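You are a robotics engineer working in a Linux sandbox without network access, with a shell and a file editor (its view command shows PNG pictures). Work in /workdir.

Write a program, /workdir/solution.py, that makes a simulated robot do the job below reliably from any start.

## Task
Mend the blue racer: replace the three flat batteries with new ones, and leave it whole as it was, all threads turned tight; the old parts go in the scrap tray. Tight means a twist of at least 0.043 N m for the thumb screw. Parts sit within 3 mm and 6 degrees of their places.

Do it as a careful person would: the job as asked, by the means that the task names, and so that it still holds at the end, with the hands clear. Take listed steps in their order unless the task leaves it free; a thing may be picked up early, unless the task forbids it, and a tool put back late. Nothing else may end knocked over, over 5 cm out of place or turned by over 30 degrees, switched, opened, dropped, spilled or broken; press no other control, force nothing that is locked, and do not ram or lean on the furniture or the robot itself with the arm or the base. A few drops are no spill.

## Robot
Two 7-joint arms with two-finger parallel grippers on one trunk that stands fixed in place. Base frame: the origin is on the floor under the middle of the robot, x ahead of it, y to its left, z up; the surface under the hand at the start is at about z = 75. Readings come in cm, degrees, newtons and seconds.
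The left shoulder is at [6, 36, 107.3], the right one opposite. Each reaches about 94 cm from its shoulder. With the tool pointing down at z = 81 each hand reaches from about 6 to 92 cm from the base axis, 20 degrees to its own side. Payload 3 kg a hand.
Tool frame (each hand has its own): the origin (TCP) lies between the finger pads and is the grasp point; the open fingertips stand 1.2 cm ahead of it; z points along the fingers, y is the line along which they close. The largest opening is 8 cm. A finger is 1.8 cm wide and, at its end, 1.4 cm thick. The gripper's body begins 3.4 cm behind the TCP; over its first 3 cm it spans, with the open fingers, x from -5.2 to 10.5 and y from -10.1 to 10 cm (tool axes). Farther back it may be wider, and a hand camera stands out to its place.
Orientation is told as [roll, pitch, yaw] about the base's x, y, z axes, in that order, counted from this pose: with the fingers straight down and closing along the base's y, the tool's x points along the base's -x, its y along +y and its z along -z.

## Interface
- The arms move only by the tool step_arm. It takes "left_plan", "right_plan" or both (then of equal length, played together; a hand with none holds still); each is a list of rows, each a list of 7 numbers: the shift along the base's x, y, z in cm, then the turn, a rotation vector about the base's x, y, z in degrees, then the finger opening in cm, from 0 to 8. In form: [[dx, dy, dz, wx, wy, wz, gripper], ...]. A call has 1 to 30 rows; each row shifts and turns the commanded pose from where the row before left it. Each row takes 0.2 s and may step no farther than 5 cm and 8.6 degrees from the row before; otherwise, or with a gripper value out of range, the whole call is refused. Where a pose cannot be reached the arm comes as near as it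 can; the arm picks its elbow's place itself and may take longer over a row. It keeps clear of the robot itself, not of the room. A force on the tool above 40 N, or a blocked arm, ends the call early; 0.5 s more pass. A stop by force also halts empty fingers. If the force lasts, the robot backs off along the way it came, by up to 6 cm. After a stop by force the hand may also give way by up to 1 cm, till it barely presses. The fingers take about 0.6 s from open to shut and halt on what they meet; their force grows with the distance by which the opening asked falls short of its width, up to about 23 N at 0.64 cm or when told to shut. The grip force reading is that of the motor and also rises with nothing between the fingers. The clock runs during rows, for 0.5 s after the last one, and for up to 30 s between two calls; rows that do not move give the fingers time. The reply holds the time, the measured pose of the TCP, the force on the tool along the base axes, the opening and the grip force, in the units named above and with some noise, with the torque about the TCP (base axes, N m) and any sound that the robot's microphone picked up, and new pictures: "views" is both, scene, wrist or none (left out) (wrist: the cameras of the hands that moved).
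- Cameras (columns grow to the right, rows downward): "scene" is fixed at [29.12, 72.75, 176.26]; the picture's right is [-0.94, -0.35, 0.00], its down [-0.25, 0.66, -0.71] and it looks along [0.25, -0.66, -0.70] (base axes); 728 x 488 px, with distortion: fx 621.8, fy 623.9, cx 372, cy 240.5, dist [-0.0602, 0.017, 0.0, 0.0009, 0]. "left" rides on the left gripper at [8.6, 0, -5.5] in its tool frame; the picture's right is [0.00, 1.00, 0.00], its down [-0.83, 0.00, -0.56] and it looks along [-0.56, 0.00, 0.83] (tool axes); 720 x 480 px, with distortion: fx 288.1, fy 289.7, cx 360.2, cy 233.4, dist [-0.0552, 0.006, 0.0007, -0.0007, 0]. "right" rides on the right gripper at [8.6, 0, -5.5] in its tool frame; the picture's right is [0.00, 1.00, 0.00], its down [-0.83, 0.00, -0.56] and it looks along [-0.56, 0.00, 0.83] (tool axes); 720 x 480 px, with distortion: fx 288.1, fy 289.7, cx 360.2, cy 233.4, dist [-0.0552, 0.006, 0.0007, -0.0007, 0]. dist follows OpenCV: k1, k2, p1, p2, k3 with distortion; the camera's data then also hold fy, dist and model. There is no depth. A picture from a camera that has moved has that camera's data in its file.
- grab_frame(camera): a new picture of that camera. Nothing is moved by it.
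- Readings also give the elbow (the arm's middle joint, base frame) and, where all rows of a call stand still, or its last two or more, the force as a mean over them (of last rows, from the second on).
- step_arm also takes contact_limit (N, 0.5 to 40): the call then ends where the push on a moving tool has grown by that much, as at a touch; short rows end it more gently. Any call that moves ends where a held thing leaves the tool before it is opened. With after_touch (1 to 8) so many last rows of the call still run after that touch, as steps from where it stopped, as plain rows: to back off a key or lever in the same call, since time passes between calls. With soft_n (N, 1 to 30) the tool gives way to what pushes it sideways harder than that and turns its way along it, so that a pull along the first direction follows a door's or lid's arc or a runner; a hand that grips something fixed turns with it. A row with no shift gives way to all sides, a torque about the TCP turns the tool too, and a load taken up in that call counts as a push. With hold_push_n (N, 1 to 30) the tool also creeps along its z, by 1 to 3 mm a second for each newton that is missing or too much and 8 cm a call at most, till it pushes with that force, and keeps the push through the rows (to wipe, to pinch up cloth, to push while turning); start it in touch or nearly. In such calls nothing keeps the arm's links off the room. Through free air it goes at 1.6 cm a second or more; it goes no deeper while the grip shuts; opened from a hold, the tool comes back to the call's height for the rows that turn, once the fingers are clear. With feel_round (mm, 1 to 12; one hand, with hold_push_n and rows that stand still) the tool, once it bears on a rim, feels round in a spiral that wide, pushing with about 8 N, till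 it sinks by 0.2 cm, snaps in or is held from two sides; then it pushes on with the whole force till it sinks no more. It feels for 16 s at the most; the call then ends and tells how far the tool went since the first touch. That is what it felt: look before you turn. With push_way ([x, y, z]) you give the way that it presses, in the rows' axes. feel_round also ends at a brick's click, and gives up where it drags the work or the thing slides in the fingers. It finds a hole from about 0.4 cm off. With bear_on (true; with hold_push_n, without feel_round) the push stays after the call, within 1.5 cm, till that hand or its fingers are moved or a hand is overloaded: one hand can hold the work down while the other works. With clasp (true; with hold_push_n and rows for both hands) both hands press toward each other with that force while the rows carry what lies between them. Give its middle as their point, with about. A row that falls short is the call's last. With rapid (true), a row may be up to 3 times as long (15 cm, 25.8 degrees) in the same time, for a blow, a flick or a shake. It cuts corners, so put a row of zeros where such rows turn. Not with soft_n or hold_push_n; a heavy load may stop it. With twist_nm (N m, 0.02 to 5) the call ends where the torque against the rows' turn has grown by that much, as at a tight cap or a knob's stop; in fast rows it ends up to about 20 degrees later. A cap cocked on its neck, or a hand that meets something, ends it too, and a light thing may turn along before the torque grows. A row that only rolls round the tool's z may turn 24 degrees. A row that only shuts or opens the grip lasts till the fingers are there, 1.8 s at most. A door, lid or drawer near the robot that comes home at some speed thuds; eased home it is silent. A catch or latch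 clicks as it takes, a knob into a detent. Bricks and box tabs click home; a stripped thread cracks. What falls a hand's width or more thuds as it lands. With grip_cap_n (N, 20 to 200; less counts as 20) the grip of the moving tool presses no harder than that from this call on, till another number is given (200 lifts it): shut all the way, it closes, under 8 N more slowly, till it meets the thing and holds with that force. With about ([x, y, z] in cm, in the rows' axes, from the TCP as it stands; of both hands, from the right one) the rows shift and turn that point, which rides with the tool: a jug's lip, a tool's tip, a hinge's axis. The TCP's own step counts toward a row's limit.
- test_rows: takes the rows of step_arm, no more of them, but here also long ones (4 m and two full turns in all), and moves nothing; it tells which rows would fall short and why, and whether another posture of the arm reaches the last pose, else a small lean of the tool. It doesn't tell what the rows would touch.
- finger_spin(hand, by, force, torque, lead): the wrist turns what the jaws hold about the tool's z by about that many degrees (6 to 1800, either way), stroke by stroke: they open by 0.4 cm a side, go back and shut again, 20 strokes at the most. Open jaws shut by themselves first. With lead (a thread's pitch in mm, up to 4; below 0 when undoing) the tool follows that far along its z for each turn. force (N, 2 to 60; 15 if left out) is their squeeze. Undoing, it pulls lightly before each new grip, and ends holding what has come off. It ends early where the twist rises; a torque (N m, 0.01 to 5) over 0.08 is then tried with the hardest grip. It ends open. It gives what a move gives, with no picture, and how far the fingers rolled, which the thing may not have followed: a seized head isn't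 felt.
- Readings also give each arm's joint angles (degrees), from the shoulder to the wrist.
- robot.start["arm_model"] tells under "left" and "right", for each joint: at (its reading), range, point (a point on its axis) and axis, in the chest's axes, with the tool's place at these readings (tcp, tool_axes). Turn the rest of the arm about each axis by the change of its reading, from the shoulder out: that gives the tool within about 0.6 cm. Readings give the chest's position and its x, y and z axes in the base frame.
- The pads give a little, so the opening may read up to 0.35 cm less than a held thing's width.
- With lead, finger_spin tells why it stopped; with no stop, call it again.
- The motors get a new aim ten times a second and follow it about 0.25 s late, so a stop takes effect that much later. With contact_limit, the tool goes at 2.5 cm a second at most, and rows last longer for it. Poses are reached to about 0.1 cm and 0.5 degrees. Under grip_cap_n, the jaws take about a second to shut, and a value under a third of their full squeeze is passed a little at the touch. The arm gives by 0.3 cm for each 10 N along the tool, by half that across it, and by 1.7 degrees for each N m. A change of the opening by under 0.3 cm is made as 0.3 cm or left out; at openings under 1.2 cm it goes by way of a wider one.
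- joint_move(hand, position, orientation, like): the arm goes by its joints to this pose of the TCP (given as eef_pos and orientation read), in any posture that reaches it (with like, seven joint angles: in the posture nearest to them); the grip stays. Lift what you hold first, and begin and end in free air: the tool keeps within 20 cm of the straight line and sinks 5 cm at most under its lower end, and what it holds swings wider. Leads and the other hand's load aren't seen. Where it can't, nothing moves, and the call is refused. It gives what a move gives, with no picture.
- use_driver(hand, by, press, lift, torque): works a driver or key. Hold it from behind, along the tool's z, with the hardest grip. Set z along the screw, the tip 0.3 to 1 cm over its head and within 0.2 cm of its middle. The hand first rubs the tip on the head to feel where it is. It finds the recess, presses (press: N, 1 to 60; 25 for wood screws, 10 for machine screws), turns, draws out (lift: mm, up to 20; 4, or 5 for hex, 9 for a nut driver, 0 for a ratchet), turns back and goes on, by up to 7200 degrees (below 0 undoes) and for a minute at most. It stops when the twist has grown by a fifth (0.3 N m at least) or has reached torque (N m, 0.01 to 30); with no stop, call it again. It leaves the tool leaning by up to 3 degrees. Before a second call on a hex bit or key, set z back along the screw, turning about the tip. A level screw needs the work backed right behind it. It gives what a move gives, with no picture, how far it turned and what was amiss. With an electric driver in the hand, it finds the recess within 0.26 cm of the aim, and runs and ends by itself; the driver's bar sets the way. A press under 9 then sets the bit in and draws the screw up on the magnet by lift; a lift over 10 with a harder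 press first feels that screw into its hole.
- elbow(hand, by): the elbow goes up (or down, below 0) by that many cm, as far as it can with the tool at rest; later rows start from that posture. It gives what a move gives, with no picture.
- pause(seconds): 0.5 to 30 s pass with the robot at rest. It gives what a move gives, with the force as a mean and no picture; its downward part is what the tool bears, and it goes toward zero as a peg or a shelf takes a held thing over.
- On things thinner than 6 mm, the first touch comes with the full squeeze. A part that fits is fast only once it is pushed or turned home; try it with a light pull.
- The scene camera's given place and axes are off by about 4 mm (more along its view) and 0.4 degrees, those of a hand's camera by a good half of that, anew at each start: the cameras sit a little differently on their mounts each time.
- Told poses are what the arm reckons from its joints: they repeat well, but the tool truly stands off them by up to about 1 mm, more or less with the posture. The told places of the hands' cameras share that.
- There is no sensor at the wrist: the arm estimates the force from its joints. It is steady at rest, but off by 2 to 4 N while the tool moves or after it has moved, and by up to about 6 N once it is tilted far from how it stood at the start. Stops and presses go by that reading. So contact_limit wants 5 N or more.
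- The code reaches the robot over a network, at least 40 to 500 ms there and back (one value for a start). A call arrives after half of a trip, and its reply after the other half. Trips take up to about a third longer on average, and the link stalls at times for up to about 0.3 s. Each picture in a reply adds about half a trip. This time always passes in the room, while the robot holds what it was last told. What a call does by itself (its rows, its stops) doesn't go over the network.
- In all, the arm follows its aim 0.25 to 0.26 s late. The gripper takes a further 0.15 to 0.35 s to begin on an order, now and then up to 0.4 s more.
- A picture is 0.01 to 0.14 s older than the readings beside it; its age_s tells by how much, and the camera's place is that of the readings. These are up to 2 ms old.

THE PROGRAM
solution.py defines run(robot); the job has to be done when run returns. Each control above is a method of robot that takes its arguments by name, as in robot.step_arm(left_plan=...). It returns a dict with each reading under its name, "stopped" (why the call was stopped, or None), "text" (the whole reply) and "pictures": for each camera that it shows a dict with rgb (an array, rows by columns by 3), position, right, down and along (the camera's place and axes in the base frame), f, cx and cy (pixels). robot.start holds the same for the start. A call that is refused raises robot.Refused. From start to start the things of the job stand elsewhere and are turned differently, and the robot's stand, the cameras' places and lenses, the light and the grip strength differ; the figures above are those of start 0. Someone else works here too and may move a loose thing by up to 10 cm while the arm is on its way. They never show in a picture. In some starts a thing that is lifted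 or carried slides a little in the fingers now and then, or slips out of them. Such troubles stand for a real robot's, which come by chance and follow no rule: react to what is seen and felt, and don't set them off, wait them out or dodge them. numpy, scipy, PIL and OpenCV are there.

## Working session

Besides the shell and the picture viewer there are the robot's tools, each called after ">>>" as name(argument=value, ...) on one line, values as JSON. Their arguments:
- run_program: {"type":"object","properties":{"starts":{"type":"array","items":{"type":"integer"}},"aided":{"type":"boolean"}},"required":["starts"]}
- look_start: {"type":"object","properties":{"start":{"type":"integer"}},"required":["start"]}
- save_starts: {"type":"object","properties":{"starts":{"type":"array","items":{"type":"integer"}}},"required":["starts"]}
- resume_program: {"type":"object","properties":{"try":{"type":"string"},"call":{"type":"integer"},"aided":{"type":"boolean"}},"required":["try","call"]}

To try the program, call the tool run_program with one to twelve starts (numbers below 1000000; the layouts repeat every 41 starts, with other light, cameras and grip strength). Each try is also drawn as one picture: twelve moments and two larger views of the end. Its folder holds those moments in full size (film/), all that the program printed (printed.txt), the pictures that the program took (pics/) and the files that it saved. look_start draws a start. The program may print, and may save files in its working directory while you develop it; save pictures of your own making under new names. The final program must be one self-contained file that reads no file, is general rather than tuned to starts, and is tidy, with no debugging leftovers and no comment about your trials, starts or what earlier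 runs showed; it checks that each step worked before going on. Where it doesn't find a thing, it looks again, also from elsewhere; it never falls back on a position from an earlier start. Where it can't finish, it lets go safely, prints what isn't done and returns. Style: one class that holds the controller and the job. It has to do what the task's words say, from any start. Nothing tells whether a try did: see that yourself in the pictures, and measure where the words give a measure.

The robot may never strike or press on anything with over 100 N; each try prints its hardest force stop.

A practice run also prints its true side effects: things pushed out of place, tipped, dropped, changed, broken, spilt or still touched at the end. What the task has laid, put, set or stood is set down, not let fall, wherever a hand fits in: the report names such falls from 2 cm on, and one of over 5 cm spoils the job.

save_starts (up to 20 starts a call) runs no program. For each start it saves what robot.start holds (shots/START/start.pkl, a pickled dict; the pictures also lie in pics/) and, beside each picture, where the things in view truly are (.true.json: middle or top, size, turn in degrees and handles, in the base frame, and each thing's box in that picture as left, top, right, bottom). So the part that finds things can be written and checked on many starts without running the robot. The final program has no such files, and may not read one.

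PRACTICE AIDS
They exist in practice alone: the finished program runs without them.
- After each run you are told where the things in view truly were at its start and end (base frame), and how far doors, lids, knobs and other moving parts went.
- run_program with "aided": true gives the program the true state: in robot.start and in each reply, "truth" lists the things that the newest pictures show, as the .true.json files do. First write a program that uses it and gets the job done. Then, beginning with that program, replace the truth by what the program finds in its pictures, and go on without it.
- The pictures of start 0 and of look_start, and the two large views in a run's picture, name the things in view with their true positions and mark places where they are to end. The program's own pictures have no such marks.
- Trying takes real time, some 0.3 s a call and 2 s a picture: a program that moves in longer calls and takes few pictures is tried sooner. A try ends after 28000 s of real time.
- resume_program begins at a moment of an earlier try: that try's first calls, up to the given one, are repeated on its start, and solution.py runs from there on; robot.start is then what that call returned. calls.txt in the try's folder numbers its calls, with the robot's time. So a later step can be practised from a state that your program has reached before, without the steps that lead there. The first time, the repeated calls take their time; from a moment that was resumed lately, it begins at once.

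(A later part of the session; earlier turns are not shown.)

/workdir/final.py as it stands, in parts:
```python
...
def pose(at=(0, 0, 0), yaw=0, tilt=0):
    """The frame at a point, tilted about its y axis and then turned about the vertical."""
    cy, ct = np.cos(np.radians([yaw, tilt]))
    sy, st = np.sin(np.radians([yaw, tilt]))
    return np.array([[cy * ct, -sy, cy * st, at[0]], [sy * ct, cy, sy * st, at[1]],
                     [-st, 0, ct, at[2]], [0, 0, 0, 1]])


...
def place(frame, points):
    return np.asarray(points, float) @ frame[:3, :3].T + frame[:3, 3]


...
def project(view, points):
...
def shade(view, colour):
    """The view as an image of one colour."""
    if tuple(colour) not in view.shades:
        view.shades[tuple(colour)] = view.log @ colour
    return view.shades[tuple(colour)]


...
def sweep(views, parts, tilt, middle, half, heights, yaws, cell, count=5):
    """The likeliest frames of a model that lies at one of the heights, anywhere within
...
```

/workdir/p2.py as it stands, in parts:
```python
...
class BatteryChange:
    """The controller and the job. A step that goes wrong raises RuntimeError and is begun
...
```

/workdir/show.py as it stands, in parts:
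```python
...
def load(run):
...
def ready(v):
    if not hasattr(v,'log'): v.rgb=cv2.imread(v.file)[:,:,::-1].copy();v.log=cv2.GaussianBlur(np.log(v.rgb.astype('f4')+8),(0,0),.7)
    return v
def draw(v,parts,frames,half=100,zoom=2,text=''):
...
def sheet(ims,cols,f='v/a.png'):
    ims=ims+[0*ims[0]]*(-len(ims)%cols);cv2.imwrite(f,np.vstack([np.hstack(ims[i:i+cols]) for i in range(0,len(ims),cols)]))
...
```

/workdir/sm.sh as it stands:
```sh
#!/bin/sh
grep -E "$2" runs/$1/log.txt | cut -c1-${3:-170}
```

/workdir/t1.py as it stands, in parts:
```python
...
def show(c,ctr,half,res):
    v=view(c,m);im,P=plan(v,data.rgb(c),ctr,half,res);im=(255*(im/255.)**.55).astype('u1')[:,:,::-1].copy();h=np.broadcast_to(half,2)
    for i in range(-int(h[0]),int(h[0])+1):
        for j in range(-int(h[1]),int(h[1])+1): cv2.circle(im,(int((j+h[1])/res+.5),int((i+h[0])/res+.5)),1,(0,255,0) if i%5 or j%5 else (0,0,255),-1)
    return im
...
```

```bash
cd /workdir; for s in 13 7 1 2; do echo == $s; ./sm.sh 031_start$s "FAULT|RECOG|CHEAT|PRINT|SEE.*False|PLAN a|40 N" 200 | sed 's/battery//; s/  */ /g' | grep -v "cost 0\.[0-9] (90"; done
```

```text
== 13
 RECOGNISE the scrap tray True [20.78, 7.82, -5.27, -0.63, 1.67] err ([-0.0, 0.08, -0.06], -90.0, 0) t 1.2 TRUE [([20.7, 7.82, -5.21], -90.0, 0, [-6.71, -3.71])]
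FAULT a flat [70.75, 7.31, 87.59]
PRINT a flat left the fingers
 RECOGNISE a flat True [1.72, 14.13, -6.42, 0.06, -0.15] err ([-9.07, -11.68, -0.41], 87.0, 180) t 1.6 TRUE [([13.42, 5.08, -6.01], 87.0, 180, [-6.71, -5.31])]
 CHEAT [13.4, 5.1, -5.99, 86.24, -1.67] ([-0.02, -0.01, 0.02], 87.0, 180)
 PLAN a flat left [71.49, 5.55, 77.96, -208.88, 8.0] cost 53.2 (0, 1.6, -25)
 SEE a flat False [73.18, 5.39, 77.12, 176.12, -1.67] err ([-0.02, -0.01, 0.02], 87.0, 180)
PRINT a flat is not where it was
 RECOGNISE a flat True [-0.92, 14.03, -6.38, 0.31, 0.84] err ([-8.98, -14.32, -0.37], 87.0, 180) t 1.9 TRUE [([13.42, 5.08, -6.01], 87.0, 180, [-6.71, -5.31])]
 CHEAT [13.42, 5.07, -5.94, -95.21, 8.13] ([0.01, 0.01, 0.07], 87.0, 180)
 PLAN a flat left [71.58, 5.58, 78.19, -210.33, 4.0] cost 51.5 (0, -1.6, -25)
 SEE a flat False [73.21, 5.41, 77.17, -5.33, 8.13] err ([0.01, 0.01, 0.07], 87.0, 180)
PRINT a flat is not where it was
 RECOGNISE a flat True [-0.9, 14.05, -6.4, 0.34, 0.91] err ([-9.0, -14.3, -0.39], 87.0, 180) t 2.0 TRUE [([13.42, 5.08, -6.01], 87.0, 180, [-6.71, -5.31])]
 CHEAT [13.42, 5.1, -6.05, 88.4, 9.18] ([-0.01, -0.0, -0.04], 87.0, 180)
 PLAN a flat left [71.46, 5.52, 77.57, -206.72, 12.0] cost 50.0 (0, 1.6, -25)
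PRINT the hand met something on its way
 PLAN a flat left [74.64, 5.36, 78.34, 88.16, 2.0] cost 98.3 (90, 0, 0)
PRINT the hand met something on its way
 PLAN a flat left [74.18, 6.84, 77.41, -184.81, 40.0] cost 76.4 (0, 1.6, 0)
PRINT the hand does not get to its place
 PLAN a flat left [73.0, 5.47, 77.52, -205.78, 24.0] cost 99.9 (0, 1.6, -25)
PRINT the fingers do not get round a flat 
PRINT Stopped: a step keeps going wrong. Not done: scrap flat 1, scrap flat battery 2, scrap flat battery 3, read the bay's marks, fit new battery 1, fit new battery 2, fit new battery 3, put 
== 7
 RECOGNISE the scrap tray True [21.46, 8.0, -5.54, -0.28, 1.32] err ([-0.07, 0.78, -0.32], -90.0, 0) t 1.3 TRUE [([20.68, 7.93, -5.22], -90.0, 0, [-6.72, -3.72])]
FAULT a flat [55.54, 23.42, 87.46]
PRINT a flat left the fingers
 RECOGNISE a flat True [22.63, 6.37, -5.39, -1.99, 0.32] err ([-0.01, 0.01, 0.23], -3.0, 119) t 2.1 TRUE [([22.62, 6.36, -5.62], -3.0, 119, [-6.52, -4.62])]
 SEE the scrap tray False [55.43, 23.48, 77.58, 89.49, 1.32] err ([-0.07, 0.68, -0.32], -90.0, 0)
 RECOGNISE the scrap tray True [20.77, 7.84, -5.31, 0.22, -0.02] err ([0.11, -0.04, -0.09], -90.0, 0) t 0.4 TRUE [([20.81, 7.95, -5.22], -90.0, 0, [-6.72, -3.72])]
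PRINT a flat has missed the tray
 PLAN a flat left [55.6, 22.86, 81.66, -134.9, 0.0] cost 1.1 (90, 0, 0)
 SEE a flat False [55.6, 22.86, 80.0, 135.1, 0.2] err ([0.6, 0.96, 2.5], -167.0, 22)
PRINT a flat is not where it was
 RECOGNISE a flat True [19.83, 8.38, -5.29, 13.82, -0.41] err ([0.07, -0.08, 0.33], -167.0, 22) t 2.5 TRUE [([19.91, 8.45, -5.62], -167.0, 22, [-6.52, -4.72]), ([22.62, 5.26, -5.62], 178.0, 
 PLAN a new right [54.33, -22.28, 79.39, -90.23, 0.0] cost 1.7 (90, 0, 0)
FAULT a new [62.08, -1.89, 87.43]
PRINT a new left the fingers
 RECOGNISE a new True [-6.53, 2.25, 0.69, 42.61, -1.71] err ([0.05, 0.05, 0.02], 43.0, 0) t 0.8 TRUE [([-6.5, 2.37, 0.68], 43.0, 0, [-0.02, 1.38])]
 PLAN a new right [61.39, -4.38, 85.4, 42.79, 8.0] cost 2.8 (90, 0, 0)
FAULT a new [63.36, -0.44, 87.55]
PRINT a new left the fingers
 RECOGNISE a new True [-2.49, 0.71, 0.27, 59.18, -5.43] err ([-0.08, 0.07, 0.1], 30.0, 110) t 1.2 TRUE [([-2.51, 0.72, 0.18], 30.0, 110, [-1.22, 1.68])]
 PLAN a new left [62.7, -0.58, 84.83, 59.36, 0.0] cost 7.4 (90, 0, 0)
 SEE a new False [62.7, -0.58, 83.39, 149.36, -5.43] err ([-0.08, 0.07, 0.1], 30.0, 110)
PRINT a new is not where it was
 RECOGNISE a new True [-2.53, 0.69, 0.2, -122.09, -0.33] err ([0.12, -0.07, 0.02], 30.0, 110) t 0.9 TRUE [([-2.51, 0.72, 0.18], 30.0, 110, [-1.22, 1.68])]
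 PLAN a new left [62.73, -0.62, 84.98, -121.91, 0.0] cost 1.7 (90, 0, 0)
 SEE a new False [62.95, -0.49, 83.32, -30.7, -0.33] err ([0.34, 0.06, 0.02], 30.0, 110)
PRINT a new is not where it was
 RECOGNISE a new True [-2.48, 0.74, 0.15, 59.72, -4.2] err ([-0.11, 0.08, -0.03], 30.0, 110) t 1.0 TRUE [([-2.51, 0.72, 0.18], 30.0, 110, [-1.22, 1.68])]
 PLAN a new left [62.73, -0.48, 84.76, 59.9, 4.0] cost 6.5 (90, 0, 0)
c407 792.8 l close_on<take<fill [61.99, -0.09, 85.78] [1.1, 4.0, 56.6] Fz 1.4 Mz 0.0 w 0.03 j [14, 20, 95] stopped in row 1 (left hand): the force on the tool passed i ['stops so far: 1, the hardest a
PRINT the fingers have missed a new 
c408 794.7 l clear_hand [62.11, -0.14, 85.71] [1.0, 4.0, 56.6] Fz 0.4 Mz 0.09 w 0.82 j [14, 20, 95] ['stops so far: 1, the hardest at 40 N']
c409 796.3 l clear_hand [62.05, -0.1, 88.92] [-0.1, 4.2, 56.5] Fz 1.2 Mz 0.08 w 0.82 j [13, 21, 94] ['stops so far: 1, the hardest at 40 N']
c410 798.1 l park<use<search [62.0, -0.06, 96.99] [-0.1, 4.2, 56.5] Fz 0.8 Mz 0.09 w 0.82 j [12, 22, 93] ['stops so far: 1, the hardest at 40 N']
c411 801.6 l park<use<search [47.85, 47.02, 107.96] [-0.3, 0.0, 0.0] Fz 0.6 Mz 0.3 w 0.82 j [-15, 0, -15] ['stops so far: 1, the hardest at 40 N']
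c412 802.4 r search<fill [48.06, -47.01, 108.0] [-0.2, 0.1, -0.1] Fz -1.0 Mz -0.01 w 7.99 j [-20, 5, -16] ['stops so far: 1, the hardest at 40 N']
c413 806.9 r travel<look_round<search [62.83, -0.48, 93.13] [-0.5, 0.1, -44.9] Fz -2.3 Mz -0.12 w 7.99 j [9, 25, 86] ['stops so far: 1, the hardest at 40 N']
c415 810.2 r travel<look_round<search [62.89, -0.53, 93.16] [0.2, 0.2, 35.0] Fz 0.3 Mz -0.02 w 7.99 j [-1, 39, 12] ['stops so far: 1, the hardest at 40 N']
c417 813.4 r travel<look_round<search [62.89, -0.52, 93.12] [0.3, 0.2, 115.0] Fz 1.4 Mz 0.02 w 7.99 j [-10, 51, -61] ['stops so far: 1, the hardest at 40 N']
c419 816.7 r travel<look_round<search [62.85, -0.48, 93.11] [0.3, 0.1, -165.0] Fz -1.2 Mz 0.05 w 7.99 j [-16, 62, -135] ['stops so far: 1, the hardest at 40 N']
 RECOGNISE a new True [-3.0, -0.05, 0.22, 56.31, -6.77] err ([-0.01, 0.06, 0.06], 34.0, 115) t 0.8 TRUE [([-3.01, 0.02, 0.18], 34.0, 115, [-1.22, 1.68])]
 PLAN a new left [63.21, -1.49, 84.65, 56.49, -20.0] cost 31.3 (90, 0, 0)
c421 821.4 r park<use<reach_for [62.84, -0.46, 97.0] [0.3, 0.1, -165.1] Fz -1.0 Mz -0.07 w 7.99 j [-18, 65, -136] ['stops so far: 1, the hardest at 40 N']
c422 827.6 r park<use<reach_for [48.02, -46.99, 107.95] [0.5, 0.2, -0.1] Fz -1.0 Mz -0.06 w 7.99 j [-138, 129, 6] ['stops so far: 1, the hardest at 40 N']
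c423 832.2 r park<use<reach_for [48.0, -46.96, 107.93] [-0.1, -0.1, 0.1] Fz -0.1 Mz 0.03 w 7.99 j [-22, 7, -17] ['stops so far: 1, the hardest at 40 N']
c424 838.1 l travel<reach_for<take [63.14, -1.5, 88.89] [0.0, -19.9, 56.1] Fz 1.6 Mz 0.08 w 6.19 j [19, 21, 116] ['stops so far: 1, the hardest at 40 N']
 SEE a new False [63.47, -1.09, 83.34, 146.49, -6.77] err ([-0.01, 0.06, 0.06], 34.0, 115)
PRINT a new is not where it was
c426 839.6 l clear_hand [63.11, -1.44, 88.85] [0.0, -19.9, 56.1] Fz 1.8 Mz 0.07 w 7.0 j [19, 21, 116] ['stops so far: 1, the hardest at 40 N']
c427 840.6 l clear_hand [63.1, -1.45, 89.12] [0.0, -19.9, 56.1] Fz 0.2 Mz 0.16 w 7.0 j [19, 21, 116] ['stops so far: 1, the hardest at 40 N']
c428 842.3 l park<use<search [63.14, -1.47, 97.04] [0.0, -19.9, 56.1] Fz 1.3 Mz 0.1 w 7.0 j [19, 23, 112] ['stops so far: 1, the hardest at 40 N']
c429 846.0 l park<use<search [47.86, 47.06, 108.03] [0.0, -0.3, 0.1] Fz 0.3 Mz 0.02 w 7.0 j [-12, -1, -14] ['stops so far: 1, the hardest at 40 N']
c430 846.8 r search<fill [48.0, -46.96, 107.92] [-0.1, -0.1, 0.1] Fz -0.6 Mz -0.06 w 7.99 j [-22, 7, -17] ['stops so far: 1, the hardest at 40 N']
c431 851.0 r travel<look_round<search [63.46, -1.07, 93.15] [-0.3, 0.1, -45.1] Fz -1.2 Mz -0.01 w 7.99 j [8, 27, 87] ['stops so far: 1, the hardest at 40 N']
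c433 854.3 r travel<look_round<search [63.51, -1.19, 93.09] [0.1, 0.0, 35.0] Fz 0.1 Mz 0.02 w 7.99 j [-2, 40, 12] ['stops so far: 1, the hardest at 40 N']
c435 857.6 r travel<look_round<search [63.49, -1.02, 93.15] [-0.2, 0.1, 115.0] Fz -2.8 Mz 0.01 w 7.99 j [-11, 52, -61] ['stops so far: 1, the hardest at 40 N']
c437 860.9 r travel<look_round<search [63.45, -1.14, 93.1] [0.2, 0.1, -165.0] Fz 0.7 Mz 0.01 w 7.99 j [-18, 64, -136] ['stops so far: 1, the hardest at 40 N']
 RECOGNISE a new True [-3.01, -0.03, 0.36, 55.47, -5.39] err ([-0.03, 0.06, 0.19], 34.0, 115) t 0.9 TRUE [([-3.01, 0.02, 0.18], 34.0, 115, [-1.22, 1.68])]
 PLAN a new left [62.93, -1.86, 84.59, 55.65, -40.0] cost 20.9 (90, 0, 0)
c439 863.6 r park<use<reach_for [63.43, -1.08, 97.04] [0.2, 0.1, -165.1] Fz -0.4 Mz -0.02 w 7.99 j [-19, 66, -137] ['stops so far: 1, the hardest at 40 N']
c440 869.7 r park<use<reach_for [47.99, -47.03, 108.0] [0.0, -0.1, -0.2] Fz -0.6 Mz 0.03 w 7.99 j [-138, 129, 7] ['stops so far: 1, the hardest at 40 N']
c441 874.2 r park<use<reach_for [47.96, -46.98, 107.99] [0.0, -0.1, -0.1] Fz -1.7 Mz -0.01 w 7.99 j [-20, 5, -16] ['stops so far: 1, the hardest at 40 N']
c442 879.5 l travel<reach_for<take [62.82, -1.88, 90.93] [0.0, -39.8, 55.6] Fz 0.3 Mz 0.42 w 6.19 j [51, -10, 118] ['stops so far: 1, the hardest at 40 N']
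 SEE a new False [63.45, -1.1, 83.48, 145.65, -5.39] err ([-0.03, 0.06, 0.19], 34.0, 115)
PRINT a new is not where it was
c444 881.0 l clear_hand [62.82, -1.87, 90.94] [0.0, -39.8, 55.6] Fz 0.3 Mz 0.46 w 7.0 j [51, -10, 118] ['stops so far: 1, the hardest at 40 N']
c445 881.8 l clear_hand [62.82, -1.87, 90.94] [0.0, -39.8, 55.6] Fz 0.4 Mz 0.42 w 7.0 j [51, -10, 118] ['stops so far: 1, the hardest at 40 N']
c446 883.4 l park<use<search [62.78, -1.78, 96.99] [0.0, -39.7, 55.6] Fz 1.0 Mz 0.52 w 7.0 j [51, -10, 115] ['stops so far: 1, the hardest at 40 N']
c447 887.1 l park<use<search [47.88, 46.98, 108.0] [-0.2, -0.2, -0.1] Fz 1.1 Mz 0.02 w 7.0 j [32, -42, 1] ['stops so far: 1, the hardest at 40 N']
c448 889.4 l park<use<search [47.85, 46.96, 108.01] [-0.2, 0.0, 0.0] Fz 1.6 Mz 0.0 w 7.0 j [-20, 4, -16] ['stops so far: 1, the hardest at 40 N']
c449 890.2 r search<fill [48.0, -47.02, 108.0] [0.0, 0.0, -0.1] Fz -1.6 Mz -0.03 w 7.99 j [-20, 5, -16] ['stops so far: 1, the hardest at 40 N']
c450 894.5 r travel<look_round<search [63.44, -1.11, 93.04] [0.1, -0.1, -44.8] Fz -1.4 Mz -0.03 w 7.99 j [9, 24, 85] ['stops so far: 1, the hardest at 40 N']
c452 897.7 r travel<look_round<search [63.42, -1.1, 93.21] [-0.1, -0.1, 34.9] Fz -2.4 Mz -0.03 w 7.99 j [-1, 38, 11] ['stops so far: 1, the hardest at 40 N']
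c454 901.0 r travel<look_round<search [63.43, -1.1, 93.12] [-0.2, 0.0, 114.9] Fz -1.6 Mz 0.06 w 7.99 j [-10, 51, -62] ['stops so far: 1, the hardest at 40 N']
c456 904.3 r travel<look_round<search [63.48, -1.14, 93.15] [-0.1, 0.0, -165.1] Fz -1.8 Mz -0.05 w 7.99 j [-17, 62, -136] ['stops so far: 1, the hardest at 40 N']
 RECOGNISE a new True [-2.97, -0.0, 0.21, 55.78, -4.57] err ([-0.06, 0.1, 0.04], 34.0, 115) t 0.8 TRUE [([-3.01, 0.02, 0.18], 34.0, 115, [-1.22, 1.68])]
 PLAN a new left [63.25, -1.31, 84.78, 55.96, -12.0] cost 23.6 (90, 0, 0)
c458 907.1 r park<use<reach_for [63.46, -1.12, 97.01] [-0.1, 0.0, -165.2] Fz -1.5 Mz -0.02 w 7.99 j [-18, 65, -138] ['stops so far: 1, the hardest at 40 N']
c459 913.2 r park<use<reach_for [48.03, -46.98, 107.98] [0.1, -0.1, 0.1] Fz -2.9 Mz -0.01 w 7.99 j [-139, 130, 6] ['stops so far: 1, the hardest at 40 N']
c460 917.8 r park<use<reach_for [48.0, -46.99, 108.02] [-0.1, 0.1, 0.0] Fz -2.2 Mz 0.06 w 7.99 j [-22, 7, -17] ['stops so far: 1, the hardest at 40 N']
c461 922.9 l travel<reach_for<take [63.09, -1.27, 88.75] [0.1, -12.0, 56.2] Fz 1.4 Mz -0.01 w 6.19 j [16, 23, 111] ['stops so far: 1, the hardest at 40 N']
 SEE a new False [63.42, -1.06, 83.33, 145.96, -4.57] err ([-0.06, 0.1, 0.04], 34.0, 115)
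PRINT a new is not where it was
c463 924.4 l clear_hand [63.09, -1.28, 88.77] [0.0, -12.0, 56.1] Fz 1.4 Mz -0.01 w 7.0 j [16, 23, 111] ['stops so far: 1, the hardest at 40 N']
c464 925.4 l clear_hand [63.11, -1.3, 89.15] [0.0, -12.0, 56.1] Fz 0.1 Mz 0.13 w 7.0 j [16, 23, 110] ['stops so far: 1, the hardest at 40 N']
PRINT Stopped: a step keeps going wrong. Not done: fit new 2, fit new battery 3, put the cover back, put the thumb screw back, tighten the thumb screw.
c465 926.6 l clear_hand [63.11, -1.3, 89.15] [0.0, -12.0, 56.1] Fz 0.2 Mz 0.17 w 7.79 j [16, 23, 110] ['stops so far: 1, the hardest at 40 N']
c466 927.5 l clear_hand [63.11, -1.3, 89.15] [0.0, -12.0, 56.1] Fz 0.1 Mz 0.12 w 7.79 j [16, 23, 110] ['stops so far: 1, the hardest at 40 N']
c467 929.1 l park [63.07, -1.29, 97.04] [0.0, -12.0, 56.1] Fz 0.1 Mz 0.1 w 7.79 j [15, 24, 107] ['stops so far: 1, the hardest at 40 N']
c468 932.6 l park [47.9, 47.04, 107.98] [0.2, 0.0, -0.2] Fz 0.6 Mz -0.03 w 7.79 j [-16, 1, -15] ['stops so far: 1, the hardest at 40 N']
== 1
 RECOGNISE the scrap tray True [21.03, 7.79, -5.27, -0.43, 1.88] err ([0.08, 0.33, 0.0], -90.0, 0) t 1.2 TRUE [([20.7, 7.87, -5.27], -90.0, 0, [-6.77, -3.77])]
 PLAN a flat left [78.3, -0.29, 84.72, -90.18, -8.0] cost 1.4 (90, 0, 0)
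FAULT a flat [76.32, 7.58, 87.52]
PRINT a flat left the fingers
 RECOGNISE a flat True [-0.08, 0.0, 0.22, -87.76, 5.28] err ([0.01, -0.02, 0.09], -76.0, 119) t 1.3 TRUE [([-0.06, 0.02, 0.13], -76.0, 119, [-1.17, 1.33])]
 PLAN a flat left [78.31, 1.88, 84.84, -87.94, 0.0] cost 6.1 (90, 0, 0)
 PLAN a flat left [78.31, 4.48, 84.74, -90.18, 0.0] cost 2.6 (90, 0, 0)
 PLAN a new left [69.34, -14.46, 79.42, -90.18, -8.0] cost 3.1 (90, 0, 0)
 PLAN a new right [69.32, -18.49, 79.44, 89.82, 0.0] cost 1.7 (90, 0, 0)
 PLAN a new right [69.31, -22.29, 79.44, 89.82, 0.0] cost 2.1 (90, 0, 0)
FAULT a new [74.01, -8.55, 87.58]
PRINT a new left the fingers
 RECOGNISE a new False [-10.13, 4.33, 2.79, -89.46, 0.23] err ([-0.68, -1.19, 8.86], 79.0, 157) t 0.9 TRUE [([-8.93, 3.55, -6.07], 79.0, 157, [-6.97, -5.17])]
 CHEAT [-8.86, 3.37, -6.07, 84.32, -17.02] ([0.09, 0.08, 0.03], 79.0, 157)
 PLAN a new right [73.46, -6.77, 78.37, -5.86, 0.0] cost 172.8 (0, 1.6, 0)
 SEE a new False [74.98, -6.93, 77.1, 174.14, -17.02] err ([0.09, 0.08, 0.03], 79.0, 157)
PRINT a new is not where it was
 RECOGNISE a new False [-8.86, 3.37, -6.07, 84.32, -17.02] err ([0.09, 0.08, 0.03], 79.0, 157) t 0.8 TRUE [([-8.93, 3.55, -6.07], 79.0, 157, [-6.97, -5.17])]
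 CHEAT [-8.97, 3.41, -6.06, 75.44, -0.07] ([0.05, -0.01, 0.01], 79.0, 157)
 PLAN a new right [73.34, -6.64, 77.91, 10.26, -4.0] cost 181.8 (0, 1.6, 25)
 SEE a new False [74.94, -7.04, 77.11, 165.26, -0.07] err ([0.05, -0.01, 0.01], 79.0, 157)
PRINT a new is not where it was
 RECOGNISE a new False [-8.97, 3.41, -6.06, 75.44, -0.07] err ([0.05, -0.01, 0.01], 79.0, 157) t 1.0 TRUE [([-8.93, 3.55, -6.07], 79.0, 157, [-6.97, -5.17])]
 CHEAT [-8.96, 3.41, -6.06, 75.94, 0.15] ([0.05, -0.0, 0.01], 79.0, 157)
 PLAN a new right [73.34, -6.64, 77.91, 10.76, -4.0] cost 182.9 (0, 1.6, 25)
 SEE a new False [74.95, -7.03, 77.11, 165.76, 0.15] err ([0.05, -0.0, 0.01], 79.0, 157)
PRINT a new is not where it was
 RECOGNISE a new False [-8.96, 3.41, -6.06, 75.94, 0.15] err ([0.05, -0.0, 0.01], 79.0, 157) t 0.9 TRUE [([-8.93, 3.55, -6.07], 79.0, 157, [-6.97, -5.17])]
 CHEAT [-8.97, 3.41, -6.05, 75.75, -1.31] ([0.04, -0.01, 0.02], 79.0, 157)
 PLAN a new right [73.36, -6.64, 77.95, 10.57, -2.0] cost 181.0 (0, 1.6, 25)
 SEE a new False [74.94, -7.04, 77.12, 165.57, -1.31] err ([0.04, -0.01, 0.02], 79.0, 157)
PRINT a new is not where it was
 RECOGNISE a new False [-8.97, 3.41, -6.05, 75.75, -1.31] err ([0.04, -0.01, 0.02], 79.0, 157) t 0.7 TRUE [([-8.93, 3.55, -6.07], 79.0, 157, [-6.97, -5.17])]
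 CHEAT [-8.96, 3.38, -6.07, 74.9, 1.23] ([0.07, 0.0, 0.0], 79.0, 157)
 PLAN a new right [73.37, -6.61, 77.87, 9.72, -4.0] cost 183.3 (0, 1.6, 25)
 SEE a new False [74.97, -7.03, 77.1, 164.72, 1.23] err ([0.07, 0.0, 0.0], 79.0, 157)
PRINT a new is not where it was
 RECOGNISE a new False [-8.96, 3.38, -6.07, 74.9, 1.23] err ([0.07, 0.0, 0.0], 79.0, 157) t 0.8 TRUE [([-8.93, 3.55, -6.07], 79.0, 157, [-6.97, -5.17])]
 CHEAT [-8.98, 3.4, -6.06, 75.96, 1.07] ([0.06, -0.02, 0.0], 79.0, 157)
 PLAN a new right [73.35, -6.66, 77.87, 10.78, -4.0] cost 183.7 (0, 1.6, 25)
 SEE a new False [74.96, -7.04, 77.11, 165.78, 1.07] err ([0.06, -0.02, 0.0], 79.0, 157)
PRINT a new is not where it was
PRINT Stopped: a step keeps going wrong. Not done: fit new 3, put the cover back, put the thumb screw back, tighten the thumb screw.
== 2
 RECOGNISE the scrap tray False [0.0, 10.0, -5.2, -0.0, -0.0] err ([-2.13, -20.65, 0.12], -90.0, 0) t 1.1 TRUE [([20.65, 7.89, -5.32], -90.0, 0, [-6.82, -3.82])]
 RECOGNISE the scrap tray False [0.0, 10.0, -5.2, -0.0, -0.0] err ([-2.13, -20.65, 0.12], -90.0, 0) t 0.3 TRUE [([20.65, 7.89, -5.32], -90.0, 0, [-6.82, -3.82])]
 RECOGNISE the scrap tray False [0.0, 10.0, -5.2, -0.0, -0.0] err ([-2.13, -20.65, 0.12], -90.0, 0) t 0.3 TRUE [([20.65, 7.89, -5.32], -90.0, 0, [-6.82, -3.82])]
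 RECOGNISE the scrap tray False [0.0, 10.0, -5.2, -0.0, -0.0] err ([-2.13, -20.65, 0.12], -90.0, 0) t 0.3 TRUE [([20.65, 7.89, -5.32], -90.0, 0, [-6.82, -3.82])]
 RECOGNISE the scrap tray False [0.0, 10.0, -5.2, -0.0, -0.0] err None t 0.3 TRUE []
 RECOGNISE the scrap tray True [20.74, 7.8, -5.36, 0.54, -1.0] err ([0.09, 0.08, -0.04], -90.0, 0) t 0.4 TRUE [([20.65, 7.89, -5.32], -90.0, 0, [-6.82, -3.82])]
FAULT a flat [68.23, -10.29, 87.58]
PRINT a flat left the fingers
 RECOGNISE a flat True [-2.38, 0.06, -0.06, -90.54, -0.13] err ([0.05, 0.03, 0.16], -91.0, 0) t 2.3 TRUE [([-2.42, 0.12, -0.22], -91.0, 0, [-0.92, 0.48])]
 PLAN a flat right [68.25, -10.37, 84.82, -90.61, 0.0] cost 1.3 (90, 0, 0)
 PLAN a flat right [68.37, -5.46, 84.79, 89.93, 0.0] cost 3.0 (90, 0, 0)
FAULT a flat [64.42, 5.79, 87.6]
PRINT a flat left the fingers
 RECOGNISE a flat True [10.33, 2.22, 0.74, 51.9, 0.34] err ([0.01, 0.05, 0.16], -129.0, 45) t 2.3 TRUE [([10.28, 2.23, 0.58], -129.0, 45, [-0.42, 1.58])]
 PLAN a flat left [66.11, 2.35, 85.61, -128.17, 0.0] cost 3.3 (90, 0, 0)
FAULT a new [62.37, -19.91, 87.65]
PRINT a new left the fingers
 RECOGNISE a new True [-10.69, 8.0, -6.02, -6.55, -0.23] err ([0.08, 0.21, 0.1], -7.0, 24) t 0.7 TRUE [([-10.79, 8.07, -6.12], -7.0, 24, [-7.02, -5.22])]
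FAULT a new [59.3, -28.45, 87.61]
PRINT a new left the fingers
 RECOGNISE a new True [-20.58, 8.91, -5.43, -89.64, -0.99] err ([0.12, 0.01, 0.09], -90.0, 0) t 0.9 TRUE [([-20.6, 8.93, -5.52], -90.0, 0, [-6.22, -4.82])]
 PLAN a new right [59.32, -28.49, 79.42, 90.13, 0.0] cost 1.3 (90, 0, 0)
 PLAN a new right [59.49, -18.5, 78.66, 173.22, 28.0] cost 11.8 (90, 0, 0)
FAULT the cover [68.31, -7.93, 84.53]
PRINT The racer is mended.
```

```bash
cd /workdir && cat > cases.py <<'E'
import pickle,glob,os,show,final as F,numpy as np,cv2,time
from types import SimpleNamespace as NS
KIND={k['name']:k for k in (F.SCREW,F.COVER,F.FLAT_CELL,F.NEW_CELL,F.TRAY)}
OFF={'the thumb screw':(0,0,-.575),'the cover':(-.95,0,0),'a new battery':(.1,0,0)}
def each(pat,name=''):
    for d in sorted(glob.glob(f'runs/{pat}')):
        if not os.path.exists(d+'/cases.pkl'): continue
        run=d[5:];views,fits=show.load(run)
        for i,c in enumerate(pickle.load(open(d+'/cases.pkl','rb'))):
            if name not in c['things'][c['k']][0]: continue
            def build(c=c):
                for v in views: v.__dict__.pop('log',None);v.__dict__.pop('rgb',None);v.shades={}
                j=F.BatteryChange(NS(start={}));j.car=c['car'];j.hand='left'
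                for n,fr,seen,seat in c['things']:
                    t=j.add(KIND[n],np.eye(4));t.frame=fr;t.seen=seen;t.seat=seat;j.things[-1]=t
                j.screw,j.cover,j.tray=j.things[0],j.things[1],j.things[-1];j.flat=j.things[2:5];j.new=j.things[5:8]
                for t,h in zip(j.things,[F.pose((*F.THREAD,F.SCREW_TIGHT)),F.COVER_SEAT,*[F.pose((x,0,-.1),90) for x in sorted(F.SLOTS)],*F.CLIPS]): t.home=j.car@h
                j.first_views=[show.ready(views[n]) for n in c['first']]
                return j,j.things[c['k']],[show.ready(views[n]) for n in c['views']]
            yield f'{run}:{i}',c,build,views,fits
def err(thing,c):
    if not c['truth']: return 99
    return min(np.linalg.norm(F.place(thing.frame,OFF.get(thing.name,(0,0,0)))-t['centre']) for t in c['truth'])
E
python3 - <<'E'
import cases,show,final as F,numpy as np,cv2
ims=[]
for tag,c,build,*_ in cases.each('031_start[27]','tray'):
    if not tag.endswith(':0'): continue
    j,t,vs=build();T=F.pose(c['truth'][0]['centre'],90)
    ms=[round(F.fit([v],t.looks[0],T,[.04]*3+[0]*3).match,2) for v in vs];print(tag,ms,F.sweep(vs,t.looks[0],0,c['middle'],35,[77.9],t.turns,.3,3)[0][:3,3],T[:3,3])
    for k in (0,1,2,3,4,6): ims.append(show.draw(vs[k],t.looks[0],[T],100,1.4,str(ms[k])))
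    for k in (0,1,2,3,4,6):
        v=vs[k];u=F.project(v,T[:3,3]).round();im=np.clip(128+200*F.shade(v,F.PINK),0,255).astype('u1');ims.append(cv2.cvtColor(cv2.warpAffine(im,np.array([[1.4,0,140-1.4*u[0]],[0,1.4,140-1.4*u[1]]]),(280,280)),cv2.COLOR_GRAY2BGR))
show.sheet(ims,6)
E
```

```text
031_start2:0 [0.14, 0.47, 0.49, 0.37, 0.36, 0.08, 0.0, 0.0, 0.0, 0.05] [90.28 -0.16 77.9 ] [60.5 12.7 77.9]
031_start7:0 [0.54, 0.69, 0.4, 0.49, 0.35, 0.0, 0.0, 0.0, 0.0, 0.0] [86.82 10.42 77.9 ] [55.5 22.7 77.9]
```

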